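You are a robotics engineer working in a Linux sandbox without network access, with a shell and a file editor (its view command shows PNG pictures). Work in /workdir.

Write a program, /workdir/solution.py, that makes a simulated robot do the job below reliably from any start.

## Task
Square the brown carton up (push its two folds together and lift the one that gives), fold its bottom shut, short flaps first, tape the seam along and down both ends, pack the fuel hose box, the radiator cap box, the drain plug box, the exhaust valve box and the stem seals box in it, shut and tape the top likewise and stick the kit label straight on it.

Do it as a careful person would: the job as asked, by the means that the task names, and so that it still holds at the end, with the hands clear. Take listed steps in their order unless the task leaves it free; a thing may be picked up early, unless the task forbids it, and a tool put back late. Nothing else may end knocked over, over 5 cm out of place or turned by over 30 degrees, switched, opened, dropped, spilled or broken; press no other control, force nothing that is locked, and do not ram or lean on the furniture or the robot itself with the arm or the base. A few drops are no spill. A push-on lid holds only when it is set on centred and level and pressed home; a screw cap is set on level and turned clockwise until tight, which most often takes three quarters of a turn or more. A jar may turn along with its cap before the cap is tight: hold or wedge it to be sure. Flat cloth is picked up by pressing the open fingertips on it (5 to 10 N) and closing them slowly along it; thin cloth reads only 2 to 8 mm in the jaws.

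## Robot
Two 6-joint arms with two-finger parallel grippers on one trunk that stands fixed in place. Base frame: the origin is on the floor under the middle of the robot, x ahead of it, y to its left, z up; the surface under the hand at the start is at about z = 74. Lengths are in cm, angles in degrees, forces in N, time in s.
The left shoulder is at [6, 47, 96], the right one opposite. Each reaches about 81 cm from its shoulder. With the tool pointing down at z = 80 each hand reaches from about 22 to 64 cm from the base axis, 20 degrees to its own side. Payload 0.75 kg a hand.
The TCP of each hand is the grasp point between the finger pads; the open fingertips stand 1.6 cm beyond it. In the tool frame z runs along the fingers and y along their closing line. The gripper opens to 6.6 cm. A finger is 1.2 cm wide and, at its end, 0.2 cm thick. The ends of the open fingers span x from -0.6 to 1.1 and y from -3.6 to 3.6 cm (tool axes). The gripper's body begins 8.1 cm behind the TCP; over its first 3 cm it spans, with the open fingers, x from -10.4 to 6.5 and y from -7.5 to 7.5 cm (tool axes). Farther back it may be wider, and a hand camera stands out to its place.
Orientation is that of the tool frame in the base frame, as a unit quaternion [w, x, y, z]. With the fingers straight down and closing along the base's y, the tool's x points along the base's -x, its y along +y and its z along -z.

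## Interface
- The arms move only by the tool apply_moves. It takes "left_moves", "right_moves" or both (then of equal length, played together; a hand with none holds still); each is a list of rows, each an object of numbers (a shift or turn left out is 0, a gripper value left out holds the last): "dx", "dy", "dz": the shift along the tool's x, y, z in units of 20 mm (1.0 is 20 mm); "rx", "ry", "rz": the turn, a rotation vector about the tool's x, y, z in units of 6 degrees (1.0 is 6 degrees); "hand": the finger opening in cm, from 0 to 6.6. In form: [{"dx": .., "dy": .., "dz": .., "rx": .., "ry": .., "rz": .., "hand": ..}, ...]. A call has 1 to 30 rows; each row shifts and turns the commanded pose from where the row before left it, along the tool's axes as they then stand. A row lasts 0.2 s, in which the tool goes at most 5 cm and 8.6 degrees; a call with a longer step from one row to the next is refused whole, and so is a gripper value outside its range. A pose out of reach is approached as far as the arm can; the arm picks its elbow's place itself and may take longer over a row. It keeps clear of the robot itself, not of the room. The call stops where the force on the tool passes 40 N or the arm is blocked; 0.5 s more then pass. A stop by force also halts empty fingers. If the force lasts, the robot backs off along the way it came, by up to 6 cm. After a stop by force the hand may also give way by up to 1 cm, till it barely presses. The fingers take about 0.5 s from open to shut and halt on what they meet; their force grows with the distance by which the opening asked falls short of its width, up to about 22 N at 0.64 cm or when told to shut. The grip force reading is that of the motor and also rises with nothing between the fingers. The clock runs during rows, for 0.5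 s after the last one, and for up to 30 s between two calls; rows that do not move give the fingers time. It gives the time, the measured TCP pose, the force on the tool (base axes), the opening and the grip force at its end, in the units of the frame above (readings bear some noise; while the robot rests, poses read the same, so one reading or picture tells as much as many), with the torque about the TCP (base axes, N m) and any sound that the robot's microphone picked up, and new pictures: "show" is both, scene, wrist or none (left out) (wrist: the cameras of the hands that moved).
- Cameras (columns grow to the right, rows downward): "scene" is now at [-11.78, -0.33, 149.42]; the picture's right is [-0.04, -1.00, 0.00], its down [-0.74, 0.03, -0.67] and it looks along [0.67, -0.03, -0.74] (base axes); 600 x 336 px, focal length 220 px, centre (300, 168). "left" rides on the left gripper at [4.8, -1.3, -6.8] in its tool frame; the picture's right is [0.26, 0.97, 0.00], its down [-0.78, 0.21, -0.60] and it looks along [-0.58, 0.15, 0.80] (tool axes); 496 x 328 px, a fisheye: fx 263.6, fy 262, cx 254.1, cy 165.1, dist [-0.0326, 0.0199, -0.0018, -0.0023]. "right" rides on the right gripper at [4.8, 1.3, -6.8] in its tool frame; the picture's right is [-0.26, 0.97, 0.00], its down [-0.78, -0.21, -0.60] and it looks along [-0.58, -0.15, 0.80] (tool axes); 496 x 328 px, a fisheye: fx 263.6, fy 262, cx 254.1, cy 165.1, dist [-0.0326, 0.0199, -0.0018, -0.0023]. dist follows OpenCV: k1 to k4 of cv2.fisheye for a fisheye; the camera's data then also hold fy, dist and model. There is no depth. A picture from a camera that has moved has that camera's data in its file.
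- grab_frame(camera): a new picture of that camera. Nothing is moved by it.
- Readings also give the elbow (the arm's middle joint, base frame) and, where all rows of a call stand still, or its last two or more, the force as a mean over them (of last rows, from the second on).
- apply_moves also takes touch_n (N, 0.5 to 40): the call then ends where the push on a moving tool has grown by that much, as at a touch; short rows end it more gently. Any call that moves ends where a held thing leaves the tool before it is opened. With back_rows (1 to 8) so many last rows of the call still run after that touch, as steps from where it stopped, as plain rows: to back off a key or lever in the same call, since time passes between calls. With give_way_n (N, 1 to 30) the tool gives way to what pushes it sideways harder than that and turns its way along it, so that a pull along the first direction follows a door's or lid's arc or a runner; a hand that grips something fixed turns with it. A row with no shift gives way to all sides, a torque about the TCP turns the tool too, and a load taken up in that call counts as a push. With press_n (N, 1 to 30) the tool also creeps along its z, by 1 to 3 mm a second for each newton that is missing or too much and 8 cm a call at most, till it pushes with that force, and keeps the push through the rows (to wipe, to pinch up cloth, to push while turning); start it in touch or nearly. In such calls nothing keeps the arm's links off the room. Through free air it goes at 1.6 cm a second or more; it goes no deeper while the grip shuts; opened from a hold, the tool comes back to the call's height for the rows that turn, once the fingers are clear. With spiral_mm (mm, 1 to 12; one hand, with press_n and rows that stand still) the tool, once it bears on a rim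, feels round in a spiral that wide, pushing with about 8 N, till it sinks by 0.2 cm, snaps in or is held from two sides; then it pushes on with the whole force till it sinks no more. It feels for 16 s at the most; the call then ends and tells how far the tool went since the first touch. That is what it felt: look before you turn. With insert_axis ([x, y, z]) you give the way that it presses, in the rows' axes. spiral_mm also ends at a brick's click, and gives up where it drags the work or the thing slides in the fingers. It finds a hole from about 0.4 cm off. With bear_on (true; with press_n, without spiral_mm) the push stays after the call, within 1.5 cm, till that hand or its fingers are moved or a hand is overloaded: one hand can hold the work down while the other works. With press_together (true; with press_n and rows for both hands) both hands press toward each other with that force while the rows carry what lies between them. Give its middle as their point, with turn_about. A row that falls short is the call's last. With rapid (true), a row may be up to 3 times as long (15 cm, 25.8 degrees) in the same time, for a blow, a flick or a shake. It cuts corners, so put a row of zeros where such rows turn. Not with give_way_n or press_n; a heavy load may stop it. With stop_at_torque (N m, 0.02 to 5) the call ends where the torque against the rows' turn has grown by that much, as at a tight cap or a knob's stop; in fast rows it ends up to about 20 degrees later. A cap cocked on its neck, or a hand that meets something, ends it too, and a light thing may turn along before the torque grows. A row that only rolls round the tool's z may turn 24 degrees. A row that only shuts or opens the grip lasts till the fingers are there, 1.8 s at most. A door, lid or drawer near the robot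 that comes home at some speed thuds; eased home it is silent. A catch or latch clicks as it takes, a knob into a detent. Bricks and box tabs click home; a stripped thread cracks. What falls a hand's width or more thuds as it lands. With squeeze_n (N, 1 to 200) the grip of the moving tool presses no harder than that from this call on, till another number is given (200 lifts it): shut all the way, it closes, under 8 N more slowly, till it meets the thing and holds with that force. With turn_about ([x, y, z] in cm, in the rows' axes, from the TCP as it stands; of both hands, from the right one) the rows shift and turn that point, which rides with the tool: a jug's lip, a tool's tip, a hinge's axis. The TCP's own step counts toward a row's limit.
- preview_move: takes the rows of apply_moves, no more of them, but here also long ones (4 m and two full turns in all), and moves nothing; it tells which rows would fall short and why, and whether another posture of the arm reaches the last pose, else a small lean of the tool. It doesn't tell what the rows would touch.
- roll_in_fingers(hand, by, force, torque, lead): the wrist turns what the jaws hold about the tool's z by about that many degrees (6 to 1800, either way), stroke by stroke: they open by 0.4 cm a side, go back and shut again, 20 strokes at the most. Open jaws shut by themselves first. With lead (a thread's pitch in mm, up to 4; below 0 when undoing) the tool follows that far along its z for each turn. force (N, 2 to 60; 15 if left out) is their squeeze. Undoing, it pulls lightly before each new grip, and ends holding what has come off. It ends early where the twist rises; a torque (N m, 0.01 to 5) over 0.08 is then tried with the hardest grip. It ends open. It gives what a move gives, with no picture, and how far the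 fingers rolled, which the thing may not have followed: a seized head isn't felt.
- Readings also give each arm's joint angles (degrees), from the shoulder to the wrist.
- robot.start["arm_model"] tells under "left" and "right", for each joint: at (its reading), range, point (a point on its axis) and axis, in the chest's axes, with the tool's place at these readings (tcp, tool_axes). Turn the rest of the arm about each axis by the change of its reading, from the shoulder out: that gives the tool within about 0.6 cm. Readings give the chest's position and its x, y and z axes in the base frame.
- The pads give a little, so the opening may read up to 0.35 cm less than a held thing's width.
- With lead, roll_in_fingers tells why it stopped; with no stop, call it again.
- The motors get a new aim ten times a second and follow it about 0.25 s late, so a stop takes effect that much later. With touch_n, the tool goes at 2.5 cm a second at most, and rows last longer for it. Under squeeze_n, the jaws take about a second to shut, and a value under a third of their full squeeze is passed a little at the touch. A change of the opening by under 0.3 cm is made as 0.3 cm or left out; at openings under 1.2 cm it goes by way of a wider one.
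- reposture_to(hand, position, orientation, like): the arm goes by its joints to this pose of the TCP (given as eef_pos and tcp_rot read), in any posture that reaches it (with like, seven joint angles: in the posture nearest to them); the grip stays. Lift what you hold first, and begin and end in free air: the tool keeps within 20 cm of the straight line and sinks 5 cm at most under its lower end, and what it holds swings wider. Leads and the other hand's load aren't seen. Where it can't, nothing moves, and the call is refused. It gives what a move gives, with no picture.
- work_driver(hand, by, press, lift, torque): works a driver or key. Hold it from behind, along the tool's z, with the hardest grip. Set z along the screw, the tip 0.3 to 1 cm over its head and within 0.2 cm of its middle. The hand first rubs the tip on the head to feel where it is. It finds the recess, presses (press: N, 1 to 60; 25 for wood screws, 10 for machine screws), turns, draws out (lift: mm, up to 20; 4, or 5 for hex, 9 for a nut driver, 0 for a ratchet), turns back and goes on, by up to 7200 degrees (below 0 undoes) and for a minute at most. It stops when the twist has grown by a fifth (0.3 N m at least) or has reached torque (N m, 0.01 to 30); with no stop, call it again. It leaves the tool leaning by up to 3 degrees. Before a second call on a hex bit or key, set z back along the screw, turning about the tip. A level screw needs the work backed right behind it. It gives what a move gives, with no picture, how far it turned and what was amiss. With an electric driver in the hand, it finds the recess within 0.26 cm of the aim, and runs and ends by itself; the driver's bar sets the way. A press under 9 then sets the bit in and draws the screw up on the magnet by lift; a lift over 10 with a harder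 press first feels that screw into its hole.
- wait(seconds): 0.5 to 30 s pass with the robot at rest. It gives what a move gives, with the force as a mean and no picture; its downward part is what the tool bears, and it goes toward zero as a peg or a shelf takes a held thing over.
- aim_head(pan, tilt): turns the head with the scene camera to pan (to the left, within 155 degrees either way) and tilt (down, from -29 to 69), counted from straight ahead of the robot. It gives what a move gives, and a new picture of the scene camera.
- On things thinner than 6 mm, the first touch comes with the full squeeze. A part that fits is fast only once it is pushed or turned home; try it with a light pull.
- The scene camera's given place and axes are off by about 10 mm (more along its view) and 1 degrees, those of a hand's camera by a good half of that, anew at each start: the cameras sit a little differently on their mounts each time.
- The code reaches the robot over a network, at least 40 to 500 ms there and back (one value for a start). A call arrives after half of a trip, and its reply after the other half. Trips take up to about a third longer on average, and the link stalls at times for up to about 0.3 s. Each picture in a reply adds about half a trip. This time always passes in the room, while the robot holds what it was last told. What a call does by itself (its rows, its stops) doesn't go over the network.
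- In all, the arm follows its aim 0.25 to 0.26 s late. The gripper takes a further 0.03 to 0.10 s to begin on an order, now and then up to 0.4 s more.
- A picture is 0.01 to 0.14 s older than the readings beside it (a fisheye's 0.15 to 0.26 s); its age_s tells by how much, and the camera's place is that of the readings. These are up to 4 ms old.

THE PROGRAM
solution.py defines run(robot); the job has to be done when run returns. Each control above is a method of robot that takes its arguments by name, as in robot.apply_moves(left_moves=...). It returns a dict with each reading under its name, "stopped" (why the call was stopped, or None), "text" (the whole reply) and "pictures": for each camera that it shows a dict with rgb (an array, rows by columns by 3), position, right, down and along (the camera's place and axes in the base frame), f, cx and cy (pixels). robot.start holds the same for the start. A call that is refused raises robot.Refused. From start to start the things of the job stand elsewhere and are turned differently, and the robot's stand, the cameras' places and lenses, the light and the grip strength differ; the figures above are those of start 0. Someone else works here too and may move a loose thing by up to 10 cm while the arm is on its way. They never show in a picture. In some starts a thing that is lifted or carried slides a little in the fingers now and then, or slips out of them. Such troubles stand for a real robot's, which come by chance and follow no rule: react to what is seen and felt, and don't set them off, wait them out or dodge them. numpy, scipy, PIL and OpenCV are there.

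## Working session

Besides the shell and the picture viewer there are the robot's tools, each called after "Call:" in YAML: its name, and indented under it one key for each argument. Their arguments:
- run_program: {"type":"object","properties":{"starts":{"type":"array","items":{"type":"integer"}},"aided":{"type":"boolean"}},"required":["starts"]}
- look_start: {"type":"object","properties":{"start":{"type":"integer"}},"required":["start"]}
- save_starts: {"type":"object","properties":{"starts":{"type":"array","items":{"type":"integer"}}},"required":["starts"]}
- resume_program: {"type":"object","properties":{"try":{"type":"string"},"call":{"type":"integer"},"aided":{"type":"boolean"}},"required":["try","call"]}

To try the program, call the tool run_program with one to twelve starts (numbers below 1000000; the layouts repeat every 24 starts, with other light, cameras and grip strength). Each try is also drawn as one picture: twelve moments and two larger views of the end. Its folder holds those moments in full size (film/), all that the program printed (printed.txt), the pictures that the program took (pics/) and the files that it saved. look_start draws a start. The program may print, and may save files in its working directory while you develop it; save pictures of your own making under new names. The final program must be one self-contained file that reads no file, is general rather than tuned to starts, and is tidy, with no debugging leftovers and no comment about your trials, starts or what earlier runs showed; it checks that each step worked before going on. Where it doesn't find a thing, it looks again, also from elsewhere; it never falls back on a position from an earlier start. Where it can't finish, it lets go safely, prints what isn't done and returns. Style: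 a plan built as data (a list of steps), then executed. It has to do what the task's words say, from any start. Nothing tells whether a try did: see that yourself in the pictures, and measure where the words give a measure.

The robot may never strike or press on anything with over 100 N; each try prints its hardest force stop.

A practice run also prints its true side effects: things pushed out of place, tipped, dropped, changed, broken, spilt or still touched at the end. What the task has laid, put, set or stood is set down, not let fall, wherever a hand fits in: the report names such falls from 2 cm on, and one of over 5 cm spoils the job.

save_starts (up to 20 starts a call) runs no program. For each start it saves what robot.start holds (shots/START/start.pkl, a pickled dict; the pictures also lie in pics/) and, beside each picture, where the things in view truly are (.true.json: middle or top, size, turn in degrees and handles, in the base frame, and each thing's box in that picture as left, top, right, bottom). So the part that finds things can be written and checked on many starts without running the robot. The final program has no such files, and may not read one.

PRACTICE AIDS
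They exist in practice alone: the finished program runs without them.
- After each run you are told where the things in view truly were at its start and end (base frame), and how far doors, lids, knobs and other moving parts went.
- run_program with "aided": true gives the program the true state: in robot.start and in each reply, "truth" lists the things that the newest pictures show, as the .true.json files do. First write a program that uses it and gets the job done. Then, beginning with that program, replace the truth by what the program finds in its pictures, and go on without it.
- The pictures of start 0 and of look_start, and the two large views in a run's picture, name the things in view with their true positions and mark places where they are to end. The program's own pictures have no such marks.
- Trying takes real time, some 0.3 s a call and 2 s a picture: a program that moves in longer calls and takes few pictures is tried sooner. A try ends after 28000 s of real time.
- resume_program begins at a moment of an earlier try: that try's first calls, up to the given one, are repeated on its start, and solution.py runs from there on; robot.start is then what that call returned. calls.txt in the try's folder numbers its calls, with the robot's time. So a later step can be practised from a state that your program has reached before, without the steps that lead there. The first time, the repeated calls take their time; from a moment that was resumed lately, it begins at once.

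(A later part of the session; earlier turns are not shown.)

View /workdir/v/m0.png

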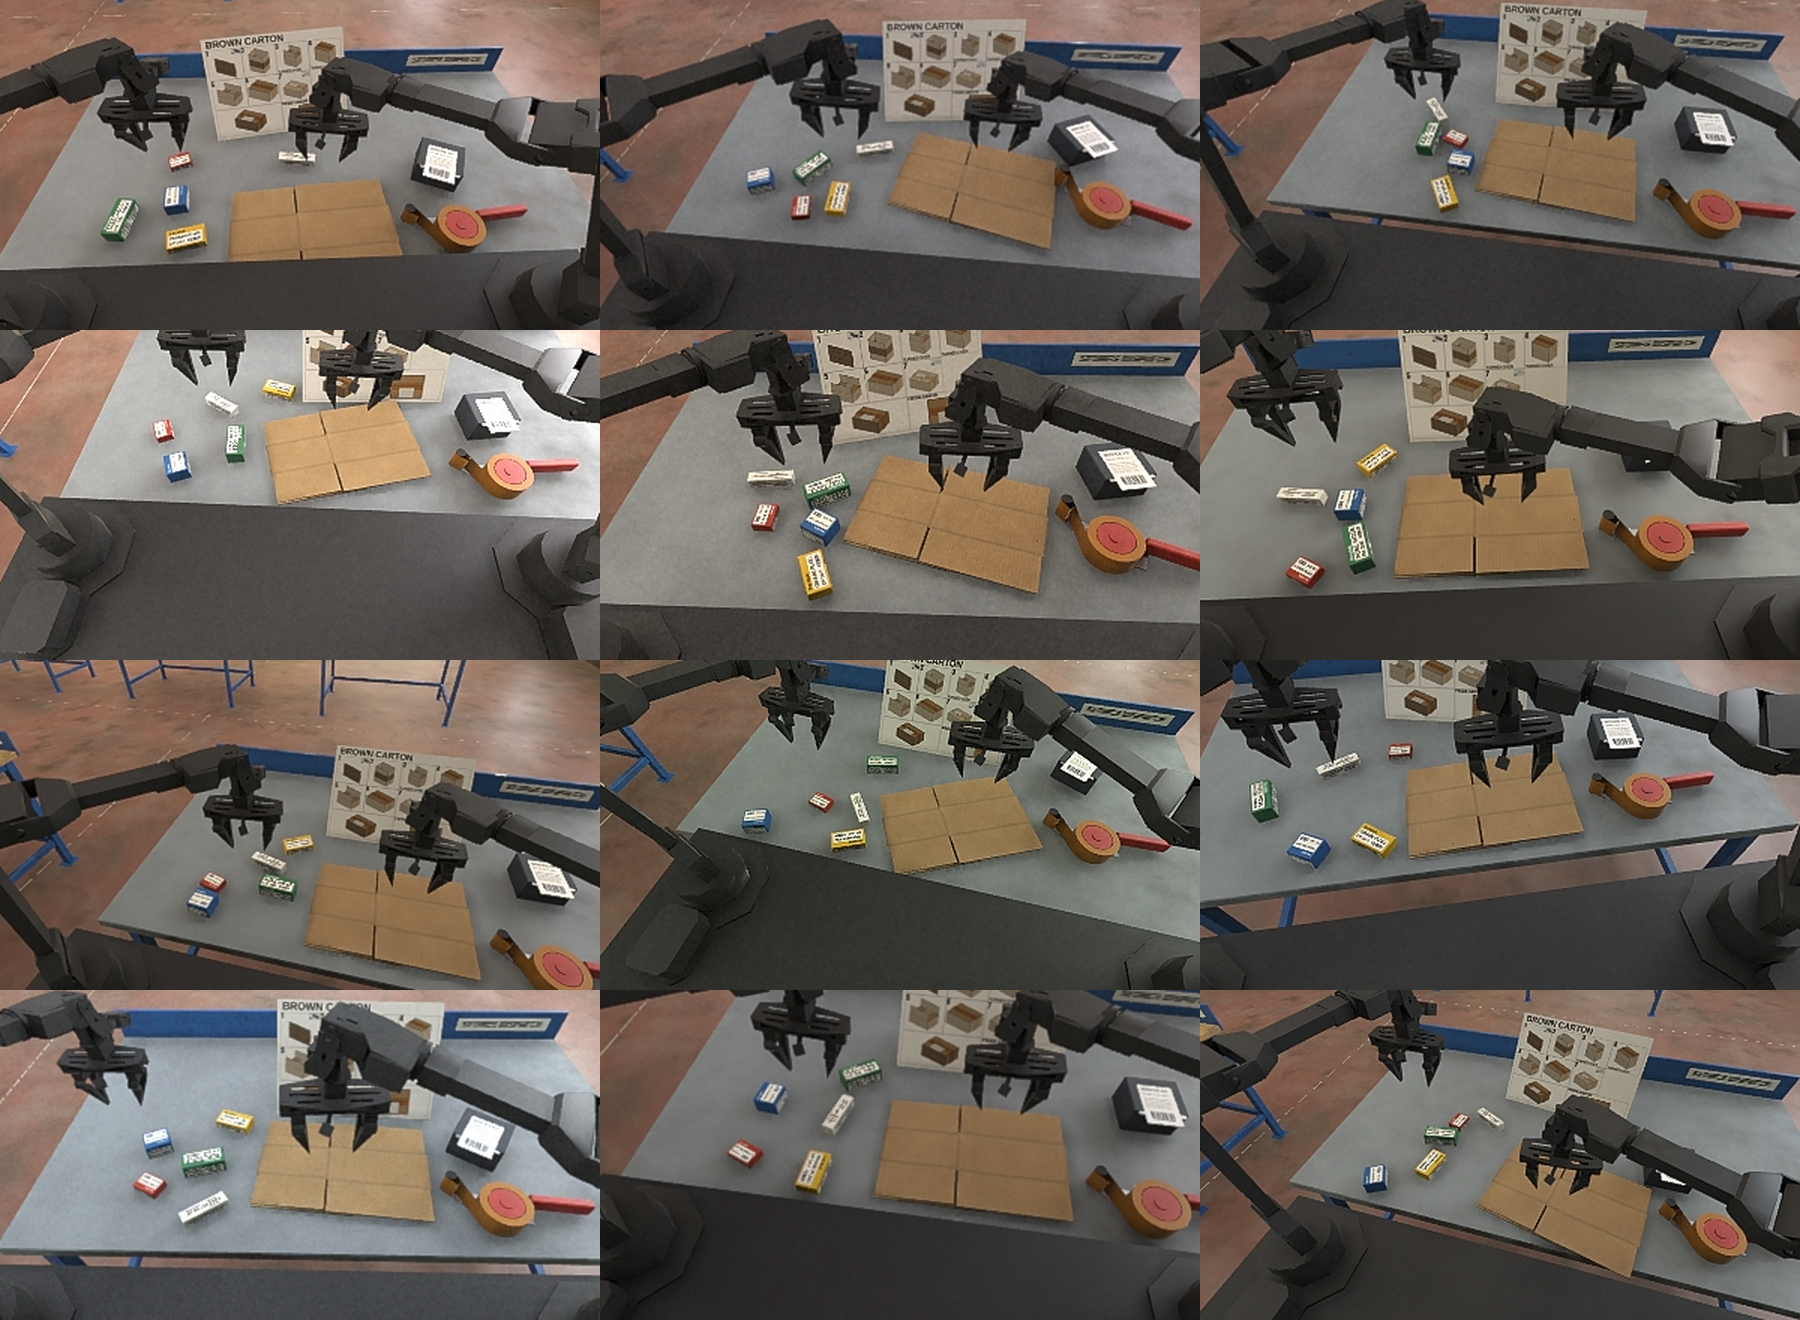

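View /workdir/v/m1.png

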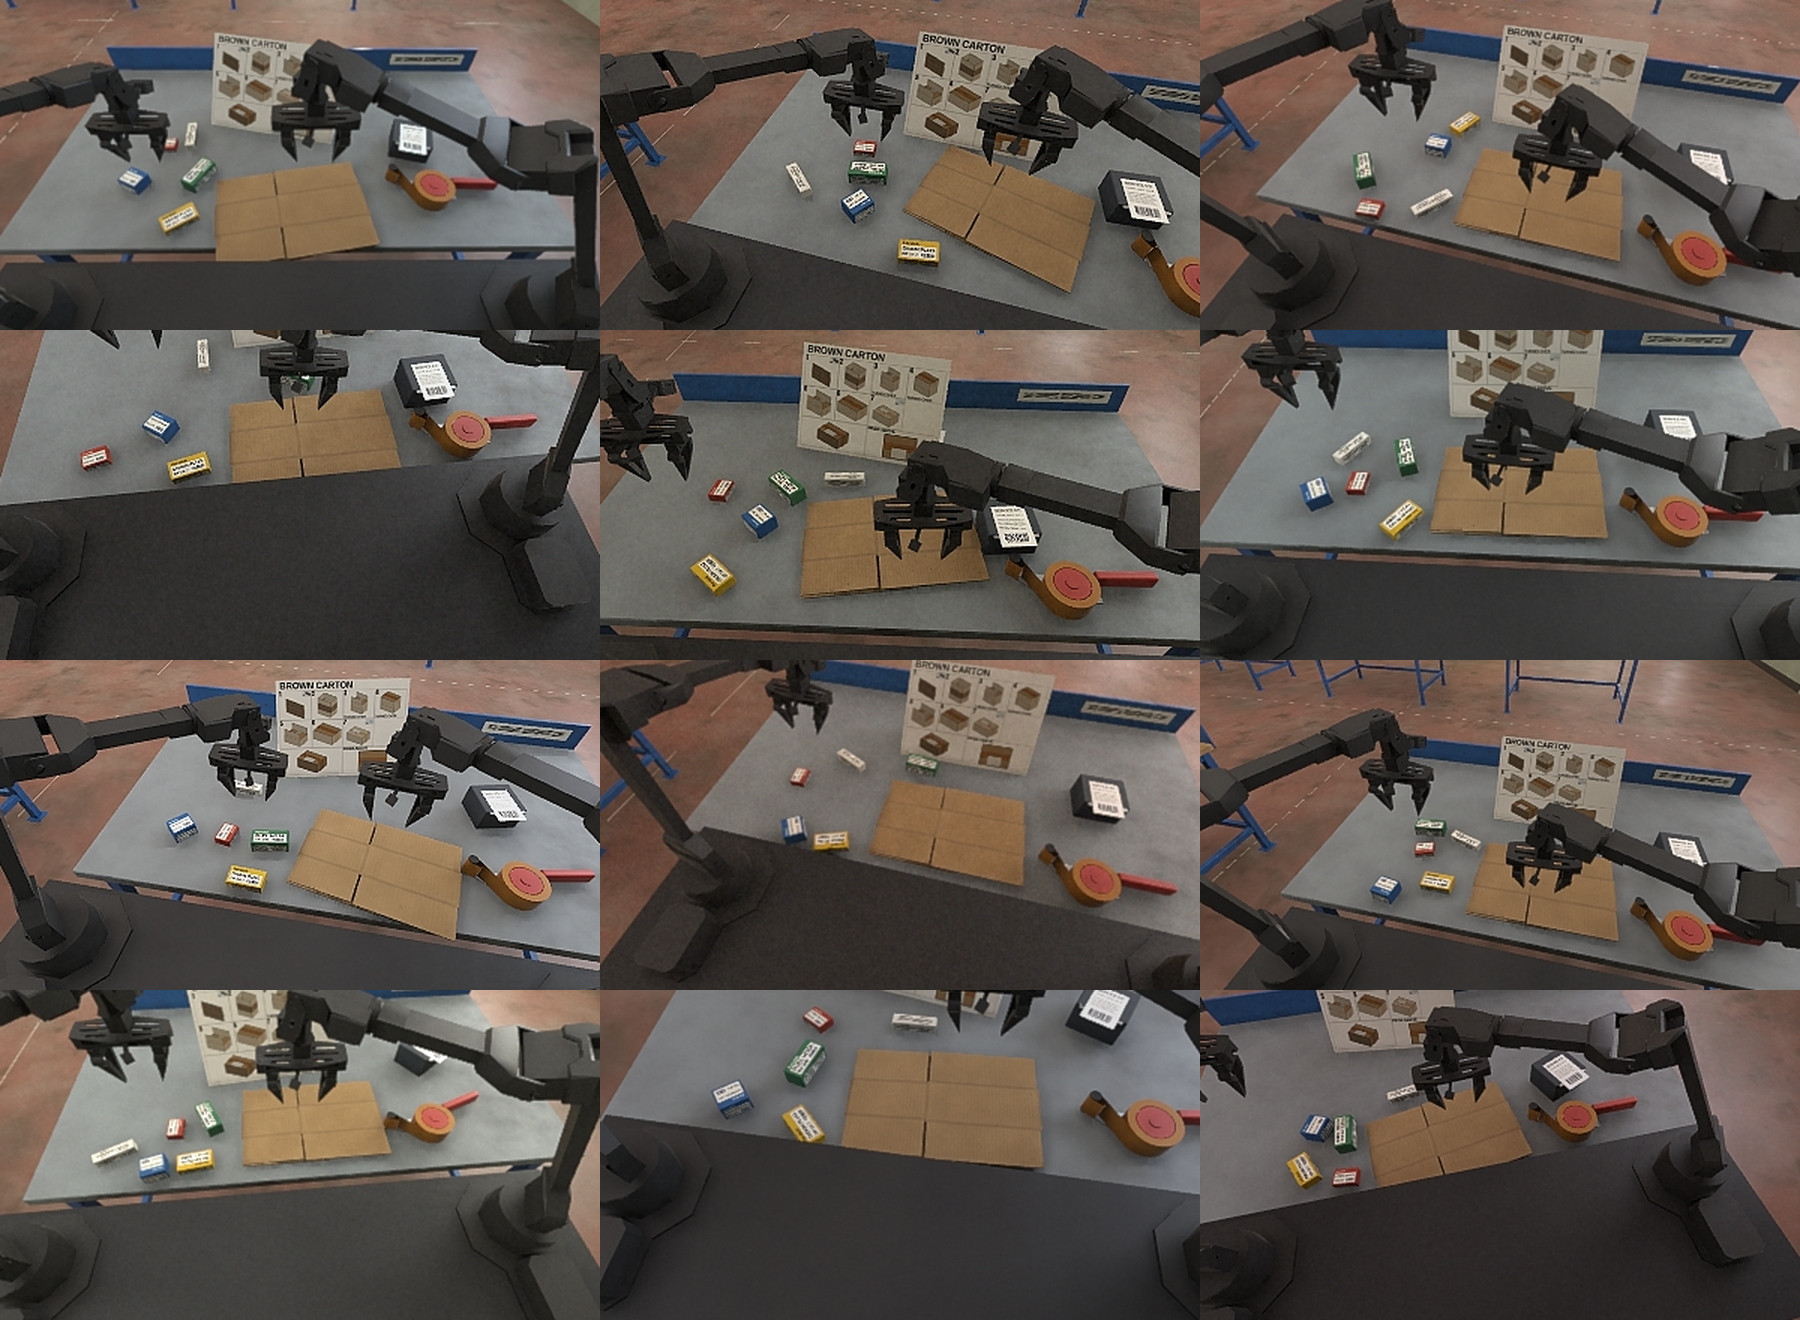

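```bash
cd /workdir; python3 -c "
import json,pickle
names=set()
for i in list(range(26))+[48]:
  T={}
  for c in ['scene','left','right']:
    d=json.load(open(f'shots/{i}/pics/000_{c}.true.json'))
    T.update({t['name']:t for t in d['things']})
  names|=set(T)
  s=pickle.load(open(f'shots/{i}/start.pkl','rb'))
  g=lambda n,k:T.get(n,{}).get(k)
  print(i,s['chest position'],s['pictures']['scene']['position'],s['pictures']['scene']['f'],g('brown carton','centre'),g('brown carton','size'),g('brown carton','yaw'),g('brown carton back wall','pivot'),g('brown carton back wall','axis'),'label',g('kit label','centre'),g('kit label','yaw'),g('kit label','size'))
print(names)
for i in list(range(26))+[48]:
  T={}
  for c in ['scene','left','right']:
    d=json.load(open(f'shots/{i}/pics/000_{c}.true.json'))
    T.update({t['name']:t for t in d['things']})
  print(i,[(n[:4],T[n]['centre'][:2],T[n]['size'],T[n]['yaw']) for n in sorted(T) if n.endswith('box')])
"

```

```text
0 [-0.0, -0.01, 96.01] [-11.78  -0.33 149.42] 220.3 [28.2, 3.3, 74.2] [24.0, 10.1, 0.4] -86.0 [30.0, -25.6, 75.0] [-1.0, -0.06, 0.0] label [43.5, -40.1, 81.5] -114.0 [7.6, 11.4, 0.0]
1 [0.0, -0.01, 96.0] [-11.86   0.91 149.36] 227.8 None None None [38.5, -32.7, 75.0] [-0.97, 0.24, 0.0] label [55.9, -44.1, 81.5] -66.0 [7.6, 11.4, 0.0]
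2 [-0.0, 0.01, 95.98] [-12.1    1.19 149.08] 227.4 [47.2, 3.3, 74.2] [24.0, 10.1, 0.4] -96.0 [44.0, -25.5, 75.0] [-0.99, 0.11, 0.0] label [58.5, -45.5, 81.5] -90.0 [7.6, 11.4, 0.0]
3 [0.0, 0.0, 95.99] [-12.92   0.34 148.01] 222.2 [38.8, 0.4, 74.2] [24.0, 10.1, 0.4] -76.0 [45.8, -27.7, 75.0] [-0.97, -0.24, 0.0] label [48.5, -48.3, 81.5] -82.0 [7.6, 11.4, 0.0]
4 [0.01, -0.01, 95.99] [-11.86   0.44 149.31] 275.6 None None None [39.1, -26.3, 75.0] [-0.96, 0.27, 0.0] label [53.3, -44.9, 81.5] -81.0 [7.6, 11.4, 0.0]
5 [0.01, -0.01, 96.0] [-12.1   -0.33 148.98] 260.9 [38.5, 8.5, 74.2] [24.0, 10.1, 0.4] -90.0 [38.5, -20.5, 75.0] [-1.0, 0.0, 0.0] label [53.5, -40.5, 81.5] -90.0 [7.6, 11.4, 0.0]
6 [-0.0, -0.0, 96.01] [-11.21   2.09 150.78] 220.1 [43.5, -1.5, 74.2] [24.0, 10.1, 0.4] -90.0 [43.5, -30.5, 75.0] [-1.0, 0.0, 0.0] label [58.5, -50.5, 81.5] -90.0 [7.6, 11.4, 0.0]
7 [-0.0, -0.0, 96.0] [-12.58   1.95 148.66] 210.4 [38.3, 6.0, 74.2] [24.0, 10.1, 0.4] -65.0 [50.6, -20.3, 75.0] [-0.91, -0.42, 0.0] label [66.3, -35.4, 81.5] -119.0 [7.6, 11.4, 0.0]
8 [-0.01, 0.01, 95.99] [-12.3   -1.21 148.82] 255.8 None None None [48.4, -27.9, 75.0] [-1.0, -0.02, 0.0] label [59.8, -43.7, 81.5] -95.0 [7.6, 11.4, 0.0]
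9 [-0.0, -0.02, 96.0] [-1.1750e+01  1.3000e-01  1.4945e+02] 252.0 [48.8, -0.5, 74.2] [24.0, 10.1, 0.4] -95.0 [46.0, -29.4, 75.0] [-1.0, 0.09, 0.0] label [51.8, -41.4, 81.5] -123.0 [7.6, 11.4, 0.0]
10 [0.01, 0.01, 96.0] [-12.61   1.01 148.41] 262.5 [38.5, -1.5, 74.2] [24.0, 10.1, 0.4] -90.0 [38.5, -30.5, 75.0] [-1.0, 0.0, 0.0] label [53.5, -50.5, 81.5] -90.0 [7.6, 11.4, 0.0]
11 [-0.01, 0.02, 96.0] [-11.96   2.45 149.64] 210.5 [42.2, 5.7, 74.2] [24.0, 10.1, 0.4] -103.0 [35.6, -22.5, 75.0] [-0.97, 0.23, 0.0] label [53.4, -29.6, 81.5] -91.0 [7.6, 11.4, 0.0]
12 [0.02, 0.02, 95.98] [-11.62  -0.18 149.65] 211.0 [34.4, 8.9, 74.2] [24.0, 10.1, 0.4] -81.0 [39.0, -19.7, 75.0] [-0.99, -0.16, 0.0] label [56.4, -36.2, 81.5] -105.0 [7.6, 11.4, 0.0]
13 [-0.0, -0.01, 95.98] [-11.81   2.27 149.79] 240.8 [48.3, -0.4, 74.2] [24.0, 10.1, 0.4] -107.0 [40.0, -28.2, 75.0] [-0.96, 0.29, 0.0] label [50.9, -39.8, 81.5] -87.0 [7.6, 11.4, 0.0]
14 [0.01, 0.0, 96.0] [-11.9    2.27 149.65] 230.0 [43.5, 13.5, 74.2] [24.0, 10.1, 0.4] -90.0 [43.5, -15.5, 75.0] [-1.0, 0.0, 0.0] label [58.5, -35.5, 81.5] -90.0 [7.6, 11.4, 0.0]
15 [-0.0, 0.01, 96.0] [-13.84  -0.82 147.19] 233.2 [31.9, -1.6, 74.2] [24.0, 10.1, 0.4] -90.0 [32.1, -30.6, 75.0] [-1.0, -0.01, 0.0] label [42.2, -41.7, 81.5] -87.0 [7.6, 11.4, 0.0]
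16 [-0.0, 0.0, 96.0] [-11.49   0.49 149.88] 266.0 [46.1, 12.9, 74.2] [24.0, 10.1, 0.4] -82.0 [50.1, -15.8, 75.0] [-0.99, -0.14, 0.0] label [46.5, -22.8, 81.5] -85.0 [7.6, 11.4, 0.0]
17 [0.01, -0.02, 96.01] [-12.13   0.54 148.94] 250.1 [43.5, 8.5, 74.2] [24.0, 10.1, 0.4] -90.0 [43.5, -20.5, 75.0] [-1.0, 0.0, 0.0] label [58.5, -40.5, 81.5] -90.0 [7.6, 11.4, 0.0]
18 [0.0, -0.01, 96.0] [-11.98   1.54 149.31] 223.1 [42.1, -4.0, 74.2] [24.0, 10.1, 0.4] -102.0 [35.9, -32.4, 75.0] [-0.98, 0.21, 0.0] label [61.6, -45.8, 81.5] -77.0 [7.6, 11.4, 0.0]
19 [0.01, -0.0, 96.01] [-12.63   2.13 148.65] 206.9 [38.5, 8.5, 74.2] [24.0, 10.1, 0.4] -90.0 None None label [53.5, -40.5, 81.5] -90.0 [7.6, 11.4, 0.0]
20 [-0.01, -0.01, 96.01] [-11.31   2.08 150.58] 204.2 None None None [43.5, -20.5, 75.0] [-1.0, 0.0, 0.0] label [58.5, -40.5, 81.5] -90.0 [7.6, 11.4, 0.0]
21 [0.0, -0.01, 96.0] [-12.71  -0.8  148.27] 202.3 [43.5, -1.5, 74.2] [24.0, 10.1, 0.4] -90.0 [43.5, -30.5, 75.0] [-1.0, 0.0, 0.0] label [63.8, -50.9, 81.5] -53.0 [7.6, 11.4, 0.0]
22 [0.01, 0.0, 95.99] [-13.57   1.13 147.46] 267.0 [34.9, 6.9, 74.2] [24.0, 10.1, 0.4] -87.0 [36.5, -22.0, 75.0] [-1.0, -0.06, 0.0] label [62.5, -35.3, 81.5] -115.0 [7.6, 11.4, 0.0]
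23 [0.01, 0.0, 96.0] [-13.16  -1.73 147.96] 209.5 [31.6, 13.2, 74.2] [24.0, 10.1, 0.4] -80.0 [36.5, -15.4, 75.0] [-0.99, -0.17, 0.0] label [43.4, -32.4, 81.5] -65.0 [7.6, 11.4, 0.0]
24 [-0.0, 0.01, 96.0] [-12.02  -1.26 149.2 ] 278.2 [28.2, 3.3, 74.2] [24.0, 10.1, 0.4] -86.0 [30.0, -25.6, 75.0] [-1.0, -0.06, 0.0] label [43.5, -40.1, 81.5] -114.0 [7.6, 11.4, 0.0]
25 [0.01, -0.01, 96.0] [-11.82   0.42 149.38] 267.9 [45.4, -4.6, 74.2] [24.0, 10.1, 0.4] -104.0 [38.5, -32.7, 75.0] [-0.97, 0.24, 0.0] label [55.9, -44.1, 81.5] -66.0 [7.6, 11.4, 0.0]
48 [-0.01, 0.0, 96.0] [-12.    -1.47 149.28] 259.7 [28.2, 3.3, 74.2] [24.0, 10.1, 0.4] -86.0 [30.0, -25.6, 75.0] [-1.0, -0.06, 0.0] label [43.5, -40.1, 81.5] -114.0 [7.6, 11.4, 0.0]
{'red tape gun', 'fuel hose box', 'brown carton front top flap', 'kit label', 'brown carton', 'brown carton left top flap', 'brown carton inside', 'exhaust valve box', 'label feeder', 'brown carton back top flap', 'brown carton left bottom flap', 'brown carton left wall', 'radiator cap box', 'stem seals box', 'brown carton front bottom flap', 'brown carton back wall', 'brown carton back bottom flap', 'drain plug box'}
0 [('drai', [27.4, 25.6], [9.0, 4.8, 2.6], -78.0), ('exha', [51.4, -2.0], [10.5, 2.8, 2.8], -96.0), ('fuel', [32.9, 42.8], [10.0, 4.5, 4.0], -5.0), ('radi', [38.2, 30.0], [6.2, 5.5, 4.0], -171.0), ('stem', [52.0, 32.1], [6.0, 4.5, 2.2], -68.0)]
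1 [('drai', [34.7, 22.9], [9.0, 4.8, 2.6], 1.0), ('exha', [52.3, 15.8], [10.5, 2.8, 2.8], 106.0), ('fuel', [43.6, 32.1], [10.0, 4.5, 4.0], -37.0), ('radi', [38.1, 45.1], [6.2, 5.5, 4.0], 112.0), ('stem', [31.3, 31.8], [6.0, 4.5, 2.2], 11.0)]
2 [('drai', [32.1, 23.6], [9.0, 4.8, 2.6], -151.0), ('exha', [61.5, 33.3], [10.5, 2.8, 2.8], -142.0), ('fuel', [49.7, 32.6], [10.0, 4.5, 4.0], -1.0), ('radi', [42.2, 21.4], [6.2, 5.5, 4.0], -96.0), ('stem', [51.0, 25.0], [6.0, 4.5, 2.2], 68.0)]
3 [('drai', [61.4, 11.3], [9.0, 4.8, 2.6], 73.0), ('exha', [54.6, 27.9], [10.5, 2.8, 2.8], 59.0), ('fuel', [40.0, 21.4], [10.0, 4.5, 4.0], -174.0), ('radi', [31.7, 35.6], [6.2, 5.5, 4.0], 22.0), ('stem', [44.1, 43.0], [6.0, 4.5, 2.2], -155.0)]
4 [('drai', [28.7, 20.7], [9.0, 4.8, 2.6], 23.0), ('exha', [53.4, 35.7], [10.5, 2.8, 2.8], 96.0), ('fuel', [49.8, 21.7], [10.0, 4.5, 4.0], 117.0), ('radi', [39.6, 21.4], [6.2, 5.5, 4.0], 63.0), ('stem', [42.4, 34.3], [6.0, 4.5, 2.2], 178.0)]
5 [('drai', [57.0, 28.3], [9.0, 4.8, 2.6], -42.0), ('exha', [46.1, 44.4], [10.5, 2.8, 2.8], -96.0), ('fuel', [31.5, 28.2], [10.0, 4.5, 4.0], 21.0), ('radi', [42.8, 32.2], [6.2, 5.5, 4.0], 180.0), ('stem', [26.6, 38.4], [6.0, 4.5, 2.2], 62.0)]
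6 [('drai', [62.0, 18.9], [9.0, 4.8, 2.6], -63.0), ('exha', [52.5, 25.9], [10.5, 2.8, 2.8], 75.0), ('fuel', [44.0, 20.5], [10.0, 4.5, 4.0], -93.0), ('radi', [34.8, 38.8], [6.2, 5.5, 4.0], -96.0), ('stem', [42.1, 39.4], [6.0, 4.5, 2.2], 74.0)]
7 [('drai', [27.7, 25.7], [9.0, 4.8, 2.6], 114.0), ('exha', [38.4, 26.0], [10.5, 2.8, 2.8], -146.0), ('fuel', [57.3, 24.3], [10.0, 4.5, 4.0], -76.0), ('radi', [27.1, 52.5], [6.2, 5.5, 4.0], 109.0), ('stem', [38.4, 38.0], [6.0, 4.5, 2.2], -105.0)]
8 [('drai', [39.3, 20.2], [9.0, 4.8, 2.6], -126.0), ('exha', [64.4, 30.7], [10.5, 2.8, 2.8], 114.0), ('fuel', [54.7, 47.5], [10.0, 4.5, 4.0], -164.0), ('radi', [38.3, 34.2], [6.2, 5.5, 4.0], 63.0), ('stem', [68.0, 14.7], [6.0, 4.5, 2.2], -94.0)]
9 [('drai', [61.8, 19.3], [9.0, 4.8, 2.6], -108.0), ('exha', [34.5, 22.2], [10.5, 2.8, 2.8], 125.0), ('fuel', [47.3, 24.7], [10.0, 4.5, 4.0], 106.0), ('radi', [53.3, 37.6], [6.2, 5.5, 4.0], 115.0), ('stem', [40.9, 36.3], [6.0, 4.5, 2.2], 65.0)]
10 [('drai', [28.4, 23.8], [9.0, 4.8, 2.6], 175.0), ('exha', [44.6, 22.2], [10.5, 2.8, 2.8], -15.0), ('fuel', [57.8, 19.4], [10.0, 4.5, 4.0], -55.0), ('radi', [46.7, 39.3], [6.2, 5.5, 4.0], -6.0), ('stem', [30.8, 40.0], [6.0, 4.5, 2.2], -112.0)]
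11 [('drai', [40.8, 37.2], [9.0, 4.8, 2.6], 167.0), ('exha', [64.2, 25.9], [10.5, 2.8, 2.8], -120.0), ('fuel', [52.0, 38.5], [10.0, 4.5, 4.0], -80.0), ('radi', [31.4, 49.8], [6.2, 5.5, 4.0], 28.0), ('stem', [60.4, 35.7], [6.0, 4.5, 2.2], -13.0)]
12 [('drai', [32.7, 30.0], [9.0, 4.8, 2.6], -56.0), ('exha', [63.5, 33.6], [10.5, 2.8, 2.8], 7.0), ('fuel', [46.9, 27.6], [10.0, 4.5, 4.0], 152.0), ('radi', [44.8, 45.4], [6.2, 5.5, 4.0], -115.0), ('stem', [59.6, 40.6], [6.0, 4.5, 2.2], 93.0)]
13 [('drai', [27.8, 8.3], [9.0, 4.8, 2.6], -81.0), ('exha', [40.3, 43.5], [10.5, 2.8, 2.8], -132.0), ('fuel', [46.8, 26.3], [10.0, 4.5, 4.0], 100.0), ('radi', [36.1, 25.5], [6.2, 5.5, 4.0], 144.0), ('stem', [56.1, 30.4], [6.0, 4.5, 2.2], -82.0)]
14 [('drai', [64.7, 33.7], [9.0, 4.8, 2.6], 153.0), ('exha', [33.4, 32.0], [10.5, 2.8, 2.8], 139.0), ('fuel', [38.9, 54.5], [10.0, 4.5, 4.0], 36.0), ('radi', [53.1, 38.1], [6.2, 5.5, 4.0], -91.0), ('stem', [28.2, 46.9], [6.0, 4.5, 2.2], -84.0)]
15 [('drai', [26.9, 20.0], [9.0, 4.8, 2.6], -76.0), ('exha', [62.4, 16.9], [10.5, 2.8, 2.8], -177.0), ('fuel', [52.4, -8.0], [10.0, 4.5, 4.0], -119.0), ('radi', [38.8, 27.2], [6.2, 5.5, 4.0], -124.0), ('stem', [31.9, 42.4], [6.0, 4.5, 2.2], -74.0)]
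16 [('drai', [35.1, 42.2], [9.0, 4.8, 2.6], 53.0), ('exha', [66.1, 18.0], [10.5, 2.8, 2.8], 93.0), ('fuel', [61.7, 32.5], [10.0, 4.5, 4.0], -132.0), ('radi', [50.1, 36.3], [6.2, 5.5, 4.0], 50.0), ('stem', [60.7, 49.8], [6.0, 4.5, 2.2], -5.0)]
17 [('drai', [32.3, 27.0], [9.0, 4.8, 2.6], 145.0), ('exha', [54.2, 45.5], [10.5, 2.8, 2.8], -31.0), ('fuel', [51.4, 30.1], [10.0, 4.5, 4.0], 20.0), ('radi', [38.2, 49.3], [6.2, 5.5, 4.0], 33.0), ('stem', [42.6, 40.5], [6.0, 4.5, 2.2], 1.0)]
18 [('drai', [29.7, 20.1], [9.0, 4.8, 2.6], -92.0), ('exha', [61.1, 29.3], [10.5, 2.8, 2.8], 88.0), ('fuel', [41.8, 16.8], [10.0, 4.5, 4.0], -81.0), ('radi', [42.0, 41.9], [6.2, 5.5, 4.0], -43.0), ('stem', [42.6, 29.2], [6.0, 4.5, 2.2], 171.0)]
19 [('drai', [25.0, 30.6], [9.0, 4.8, 2.6], 110.0), ('exha', [56.1, 35.8], [10.5, 2.8, 2.8], 62.0), ('fuel', [59.1, 12.4], [10.0, 4.5, 4.0], -95.0), ('radi', [26.0, 41.9], [6.2, 5.5, 4.0], 32.0), ('stem', [45.3, 49.1], [6.0, 4.5, 2.2], -178.0)]
20 [('drai', [37.1, 30.8], [9.0, 4.8, 2.6], -90.0), ('exha', [55.1, 27.4], [10.5, 2.8, 2.8], -110.0), ('fuel', [58.3, 41.1], [10.0, 4.5, 4.0], -84.0), ('radi', [31.4, 44.1], [6.2, 5.5, 4.0], 81.0), ('stem', [48.8, 39.6], [6.0, 4.5, 2.2], 108.0)]
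21 [('drai', [31.7, 22.5], [9.0, 4.8, 2.6], 98.0), ('exha', [36.3, 44.2], [10.5, 2.8, 2.8], -66.0), ('fuel', [45.6, 19.8], [10.0, 4.5, 4.0], -154.0), ('radi', [30.4, 32.7], [6.2, 5.5, 4.0], 104.0), ('stem', [43.3, 29.1], [6.0, 4.5, 2.2], 179.0)]
22 [('drai', [24.7, 26.2], [9.0, 4.8, 2.6], 45.0), ('exha', [56.6, 7.4], [10.5, 2.8, 2.8], 91.0), ('fuel', [40.6, 29.9], [10.0, 4.5, 4.0], -16.0), ('radi', [28.9, 42.6], [6.2, 5.5, 4.0], 129.0), ('stem', [54.6, 30.6], [6.0, 4.5, 2.2], -123.0)]
23 [('drai', [30.9, 42.0], [9.0, 4.8, 2.6], 29.0), ('exha', [50.9, 14.6], [10.5, 2.8, 2.8], -79.0), ('fuel', [39.7, 31.8], [10.0, 4.5, 4.0], -177.0), ('radi', [43.4, 39.6], [6.2, 5.5, 4.0], -22.0), ('stem', [26.5, 31.2], [6.0, 4.5, 2.2], -96.0)]
24 [('drai', [27.4, 25.6], [9.0, 4.8, 2.6], -78.0), ('exha', [51.4, -2.0], [10.5, 2.8, 2.8], -96.0), ('fuel', [32.9, 42.8], [10.0, 4.5, 4.0], -5.0), ('radi', [38.2, 30.0], [6.2, 5.5, 4.0], -171.0), ('stem', [52.0, 32.1], [6.0, 4.5, 2.2], -68.0)]
25 [('drai', [34.7, 22.9], [9.0, 4.8, 2.6], 1.0), ('exha', [52.3, 15.8], [10.5, 2.8, 2.8], 106.0), ('fuel', [43.6, 32.1], [10.0, 4.5, 4.0], -37.0), ('radi', [38.1, 45.1], [6.2, 5.5, 4.0], 112.0), ('stem', [31.3, 31.8], [6.0, 4.5, 2.2], 11.0)]
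48 [('drai', [27.4, 25.6], [9.0, 4.8, 2.6], -78.0), ('exha', [51.4, -2.0], [10.5, 2.8, 2.8], -96.0), ('fuel', [32.9, 42.8], [10.0, 4.5, 4.0], -5.0), ('radi', [38.2, 30.0], [6.2, 5.5, 4.0], -171.0), ('stem', [52.0, 32.1], [6.0, 4.5, 2.2], -68.0)]
```

Call:
look_start:
  start: 16

```text
clock: 0.0
left_eef_pos: [38.49, 43.92, 102.26]
left_tcp_rot: [-0.004, 0.001, 1.0, 0.0]
left_force: [0.7, 0.3, -0.5]
left_torque: [0.0, 0.0, 0.02]
left_gripper_width: 6.6
left_grasp_force: 0.0
left_joint angles: [5.4, -5.4, 0.0, 103.4, 0.1, 82.5, 5.2]
left_elbow: [9.11, 46.7, 126.4]
right_eef_pos: [28.9, -1.74, 95.18]
right_tcp_rot: [-0.004, -0.001, 1.0, -0.005]
right_force: [0.6, 0.2, -0.4]
right_torque: [0.01, 0.0, 0.02]
right_gripper_width: 6.6
right_grasp_force: 0.2
right_joint angles: [63.1, 32.5, 0.0, 63.1, 0.1, 85.1, 63.0]
right_elbow: [15.5, -28.09, 118.09]
chest position: [-0.0, 0.0, 96.0]
chest axes: [[1.0, -0.0002, 0.0], [0.0002, 1.0, 0.0], [0.0, 0.0, 1.0]]
head pan, tilt: [3.0, 44.8]
pictures: runs/003_start16/pics/000_scene.png, runs/003_start16/pics/000_right.png, runs/003_start16/pics/000_left.png
```

```bash
cd /workdir; python3 -c "
import json,pickle
for i in list(range(26))+[48]:
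  T={}
  for c in ['scene','left','right']:
    d=json.load(open(f'shots/{i}/pics/000_{c}.true.json'))
    T.update({t['name']:t for t in d['things']})
  for n in ['red tape gun','label feeder','brown carton inside']:
    if n in T: print(i,T[n])
"
python3 -c "
import numpy,scipy,cv2,PIL;print(numpy.__version__,scipy.__version__,cv2.__version__)
try:
  import matplotlib; print('mpl')
except Exception as e: print(e)
try:
  import mujoco; print('mj')
except Exception as e: print(e)
"; which gcc g++ cc
```

```text
0 {'name': 'brown carton inside', 'top': [23.7, 3.0, 82.8], 'size': [22.8, 15.8], 'yaw': -86.0}
1 {'name': 'red tape gun', 'centre': [37.1, -47.2, 76.9], 'size': [30.7, 12.5, 5.8], 'yaw': 70.0, 'tilt': 0, 'foot_top_z': [74.0, 79.8], 'handles': [[35.6, -56.6, 76.9]], 'box': [-18, 75, 128, 175]}
1 {'name': 'brown carton inside', 'top': [41.0, -3.5, 82.8], 'size': [22.8, 15.8], 'yaw': -104.0}
2 {'name': 'brown carton inside', 'top': [42.7, 3.8, 82.8], 'size': [22.8, 15.8], 'yaw': -96.0}
3 {'name': 'brown carton inside', 'top': [34.5, -0.7, 82.8], 'size': [22.8, 15.8], 'yaw': -76.0}
4 {'name': 'red tape gun', 'centre': [35.9, -42.2, 76.9], 'size': [30.7, 12.5, 5.8], 'yaw': 67.0, 'tilt': 0, 'foot_top_z': [74.0, 79.8], 'handles': [[33.9, -51.5, 76.9]], 'box': [-3, 95, 129, 179]}
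4 {'name': 'brown carton inside', 'top': [42.7, 2.9, 82.8], 'size': [22.8, 15.8], 'yaw': -106.0}
5 {'name': 'brown carton inside', 'top': [34.0, 8.5, 82.8], 'size': [22.8, 15.8], 'yaw': -90.0}
6 {'name': 'brown carton inside', 'top': [39.0, -1.5, 82.8], 'size': [22.8, 15.8], 'yaw': -90.0}
7 {'name': 'brown carton inside', 'top': [34.3, 4.1, 82.8], 'size': [22.8, 15.8], 'yaw': -65.0}
8 {'name': 'brown carton inside', 'top': [43.4, 1.0, 82.8], 'size': [22.8, 15.8], 'yaw': -89.0}
9 {'name': 'brown carton inside', 'top': [44.3, -0.1, 82.8], 'size': [22.8, 15.8], 'yaw': -95.0}
10 {'name': 'brown carton inside', 'top': [34.0, -1.5, 82.8], 'size': [22.8, 15.8], 'yaw': -90.0}
11 {'name': 'brown carton inside', 'top': [37.9, 6.7, 82.8], 'size': [22.8, 15.8], 'yaw': -103.0}
12 {'name': 'brown carton inside', 'top': [30.0, 8.2, 82.8], 'size': [22.8, 15.8], 'yaw': -81.0}
13 {'name': 'brown carton inside', 'top': [44.0, 0.8, 82.8], 'size': [22.8, 15.8], 'yaw': -107.0}
14 {'name': 'brown carton inside', 'top': [39.0, 13.5, 82.8], 'size': [22.8, 15.8], 'yaw': -90.0}
15 {'name': 'brown carton inside', 'top': [27.4, -1.6, 82.8], 'size': [22.8, 15.8], 'yaw': -90.0}
16 {'name': 'label feeder', 'centre': [49.1, -22.6, 77.7], 'size': [12.0, 11.8, 7.5], 'yaw': -85.0, 'tilt': 0, 'foot_top_z': [74.0, 81.5], 'box': [100, 173, 206, 266]}
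16 {'name': 'brown carton inside', 'top': [41.7, 12.3, 82.8], 'size': [22.8, 15.8], 'yaw': -82.0}
17 {'name': 'brown carton inside', 'top': [39.0, 8.5, 82.8], 'size': [22.8, 15.8], 'yaw': -90.0}
18 {'name': 'brown carton inside', 'top': [37.7, -3.1, 82.8], 'size': [22.8, 15.8], 'yaw': -102.0}
19 {'name': 'red tape gun', 'centre': [30.0, -39.7, 76.9], 'size': [30.7, 12.5, 5.8], 'yaw': 90.0, 'tilt': 0, 'foot_top_z': [74.0, 79.8], 'handles': [[31.7, -49.0, 76.9]], 'box': [282, -123, 525, 53]}
19 {'name': 'label feeder', 'centre': [56.1, -40.5, 77.7], 'size': [12.0, 11.8, 7.5], 'yaw': -90.0, 'tilt': 0, 'foot_top_z': [74.0, 81.5], 'box': [365, 111, 461, 217]}
19 {'name': 'brown carton inside', 'top': [34.0, 8.5, 82.8], 'size': [22.8, 15.8], 'yaw': -90.0}
20 {'name': 'red tape gun', 'centre': [35.0, -39.6, 76.9], 'size': [30.7, 12.5, 5.8], 'yaw': 90.0, 'tilt': 0, 'foot_top_z': [74.0, 79.8], 'handles': [[36.7, -49.0, 76.9]], 'box': [-9, 121, 105, 214]}
20 {'name': 'brown carton inside', 'top': [39.0, 8.5, 82.8], 'size': [22.8, 15.8], 'yaw': -90.0}
21 {'name': 'brown carton inside', 'top': [39.0, -1.5, 82.8], 'size': [22.8, 15.8], 'yaw': -90.0}
22 {'name': 'brown carton inside', 'top': [30.4, 6.7, 82.8], 'size': [22.8, 15.8], 'yaw': -87.0}
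23 {'name': 'brown carton inside', 'top': [27.2, 12.4, 82.8], 'size': [22.8, 15.8], 'yaw': -80.0}
24 {'name': 'brown carton inside', 'top': [23.7, 3.0, 82.8], 'size': [22.8, 15.8], 'yaw': -86.0}
25 {'name': 'brown carton inside', 'top': [41.0, -3.5, 82.8], 'size': [22.8, 15.8], 'yaw': -104.0}
48 {'name': 'brown carton inside', 'top': [23.7, 3.0, 82.8], 'size': [22.8, 15.8], 'yaw': -86.0}
2.3.5 1.16.1 4.12.0
No module named 'matplotlib'
mjwhich: no gcc in (/usr/local/sbin:/usr/local/bin:/usr/sbin:/usr/bin:/sbin:/bin)
which: no g++ in (/usr/local/sbin:/usr/local/bin:/usr/sbin:/usr/bin:/sbin:/bin)
which: no cc in (/usr/local/sbin:/usr/local/bin:/usr/sbin:/usr/bin:/sbin:/bin)
```

View /workdir/runs/003_start16/pics/000_scene.png

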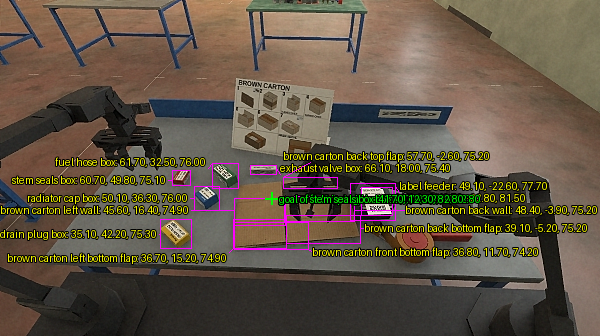

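```bash
cd /workdir; mkdir -p src; cat > src/explore_base.py <<'EOF'
import numpy as np, cv2, json, pickle, time
from scipy.spatial.transform import Rotation as Rot, Slerp

def quat2R(q): return Rot.from_quat([q[1], q[2], q[3], q[0]]).as_matrix()
def unit(v):
    v = np.asarray(v, float); return v / np.linalg.norm(v)
def rot(axis, deg): return Rot.from_rotvec(unit(axis) * np.radians(deg)).as_matrix()
def frame(z, x=None, y=None):
    z = unit(z)
    if x is not None:
        x = unit(np.asarray(x, float) - z * np.dot(x, z)); y = np.cross(z, x)
    else:
        y = unit(np.asarray(y, float) - z * np.dot(y, z)); x = np.cross(y, z)
    return np.column_stack([x, y, z])
DOWN = frame([0, 0, -1], x=[-1, 0, 0])
X, Y, Z = np.eye(3)

class Rig:
    def __init__(s, robot):
        s.robot = robot; s.last = robot.start
        s.cmd = {h: s.pose(h) for h in ('left', 'right')}
    def pose(s, h): return np.array(s.last[h + '_eef_pos']), quat2R(s.last[h + '_tcp_rot'])
    def go(s, targets, step=3.0, turn=7.0, hand=None, hold=0, **kw):
        n = 1
        for h, (p, R) in targets.items():
            p0, R0 = s.cmd[h]
            n = max(n, np.linalg.norm(np.asarray(p) - p0) / step, np.degrees(Rot.from_matrix(R0.T @ R).magnitude()) / turn)
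        n = int(np.ceil(n)); rows = {}
        for h, (p, R) in targets.items():
            p0, R0 = s.cmd[h]; rv = Rot.from_matrix(R0.T @ R).as_rotvec() / n; dp = (np.asarray(p) - p0) / n
            L = []; Rc = R0
            for i in range(n):
                d = Rc.T @ dp / 2; r = np.degrees(rv) / 6
                L.append(dict(dx=d[0], dy=d[1], dz=d[2], rx=r[0], ry=r[1], rz=r[2]))
                if hand and h in hand: L[-1]['hand'] = hand[h]
                Rc = Rc @ Rot.from_rotvec(rv).as_matrix()
            rows[h] = [{k: float(v) for k, v in r.items()} for r in L] + [{'dx': 0.0}] * hold
            s.cmd[h] = (np.asarray(p, float), R)
        n += hold
        for i in range(0, n, 30):
            s.last = s.robot.apply_moves(**{h + '_moves': r[i:i + 30] for h, r in rows.items()}, **kw)
            if s.last['stopped']:
                print('STOPPED', s.last['stopped'])
                for h in rows: s.cmd[h] = s.pose(h)
                break
        return s.last
    def rep(s, h, tag=''):
        p, R = s.pose(h); pc, Rc = s.cmd[h]
        print(tag, h, 't', s.last['clock'], 'pos', p, 'err', np.round(p - pc, 2), np.round(np.degrees(Rot.from_matrix(R @ Rc.T).as_rotvec()), 2), 'F', s.last[h + '_force'], 'q', s.last[h + '_joint angles'], 'w', s.last[h + '_gripper_width'])
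    def look(s, h, cam, at, up=(0, 0, 1)):
        sg = 1 if h == 'right' else -1
        al = unit([-0.58, -0.15 * sg, 0.8]); A = frame(al, x=[-1, 0, 0])
        B = frame(np.asarray(at, float) - cam, x=up)
        R = B @ A.T
        return np.asarray(cam, float) - R @ np.array([4.8, 1.3 * sg, -6.8]), R
EOF
cat > src/e1.py <<'EOF'
def run(robot):
    import os
    print(os.getcwd(), [a for a in dir(robot) if not a.startswith('_')])
    g = Rig(robot)
    print(robot.start.keys())
    g.go({'left': ([30, 40, 105], DOWN)}); g.rep('left'); print(g.last['text']); print(g.last.keys())
    for i in range(3):
        g.go({'left': ([30, 40, 105], DOWN)}); g.rep('left')
    for cam, at in [([48, -2, 100], [78, 5, 88]), ([58, 8, 100], [80, 14, 92]), ([58, -8, 100], [80, -4, 92]), ([58, -6, 92], [78, -4, 80]), ([58, 8, 92], [78, 14, 80])]:
        g.go({'right': g.look('right', np.array(cam), at)}, hold=1); g.rep('right')
        r = robot.grab_frame(camera='right')
    print(r.keys()); print(r['text'])
    for cam, at, up in [([25, -25, 98], [35, -35, 76], [1, 0, 1]), ([26, -22, 90], [34, -26, 77], [1, 0, 1]), ([45, -28, 92], [32, -32, 77], [1, 0, 0]), ([24, -40, 94], [32, -38, 77], [1, 0, 0]), ([36, -40, 95], [54, -40, 80], [1, 0, 1]), ([46, -22, 94], [54, -40, 79], [0, 0, 1])]:
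        g.go({'right': g.look('right', np.array(cam), at, up)}, hold=1); g.rep('right')
        r = robot.grab_frame(camera='right')
        print(r.get('truth'))
    g.go({'right': ([30, -40, 110], DOWN)})
    r = robot.aim_head(pan=0, tilt=55)
    print(r['text'])
EOF
cat src/explore_base.py src/e1.py > solution.py
```

```text
(no output)
```

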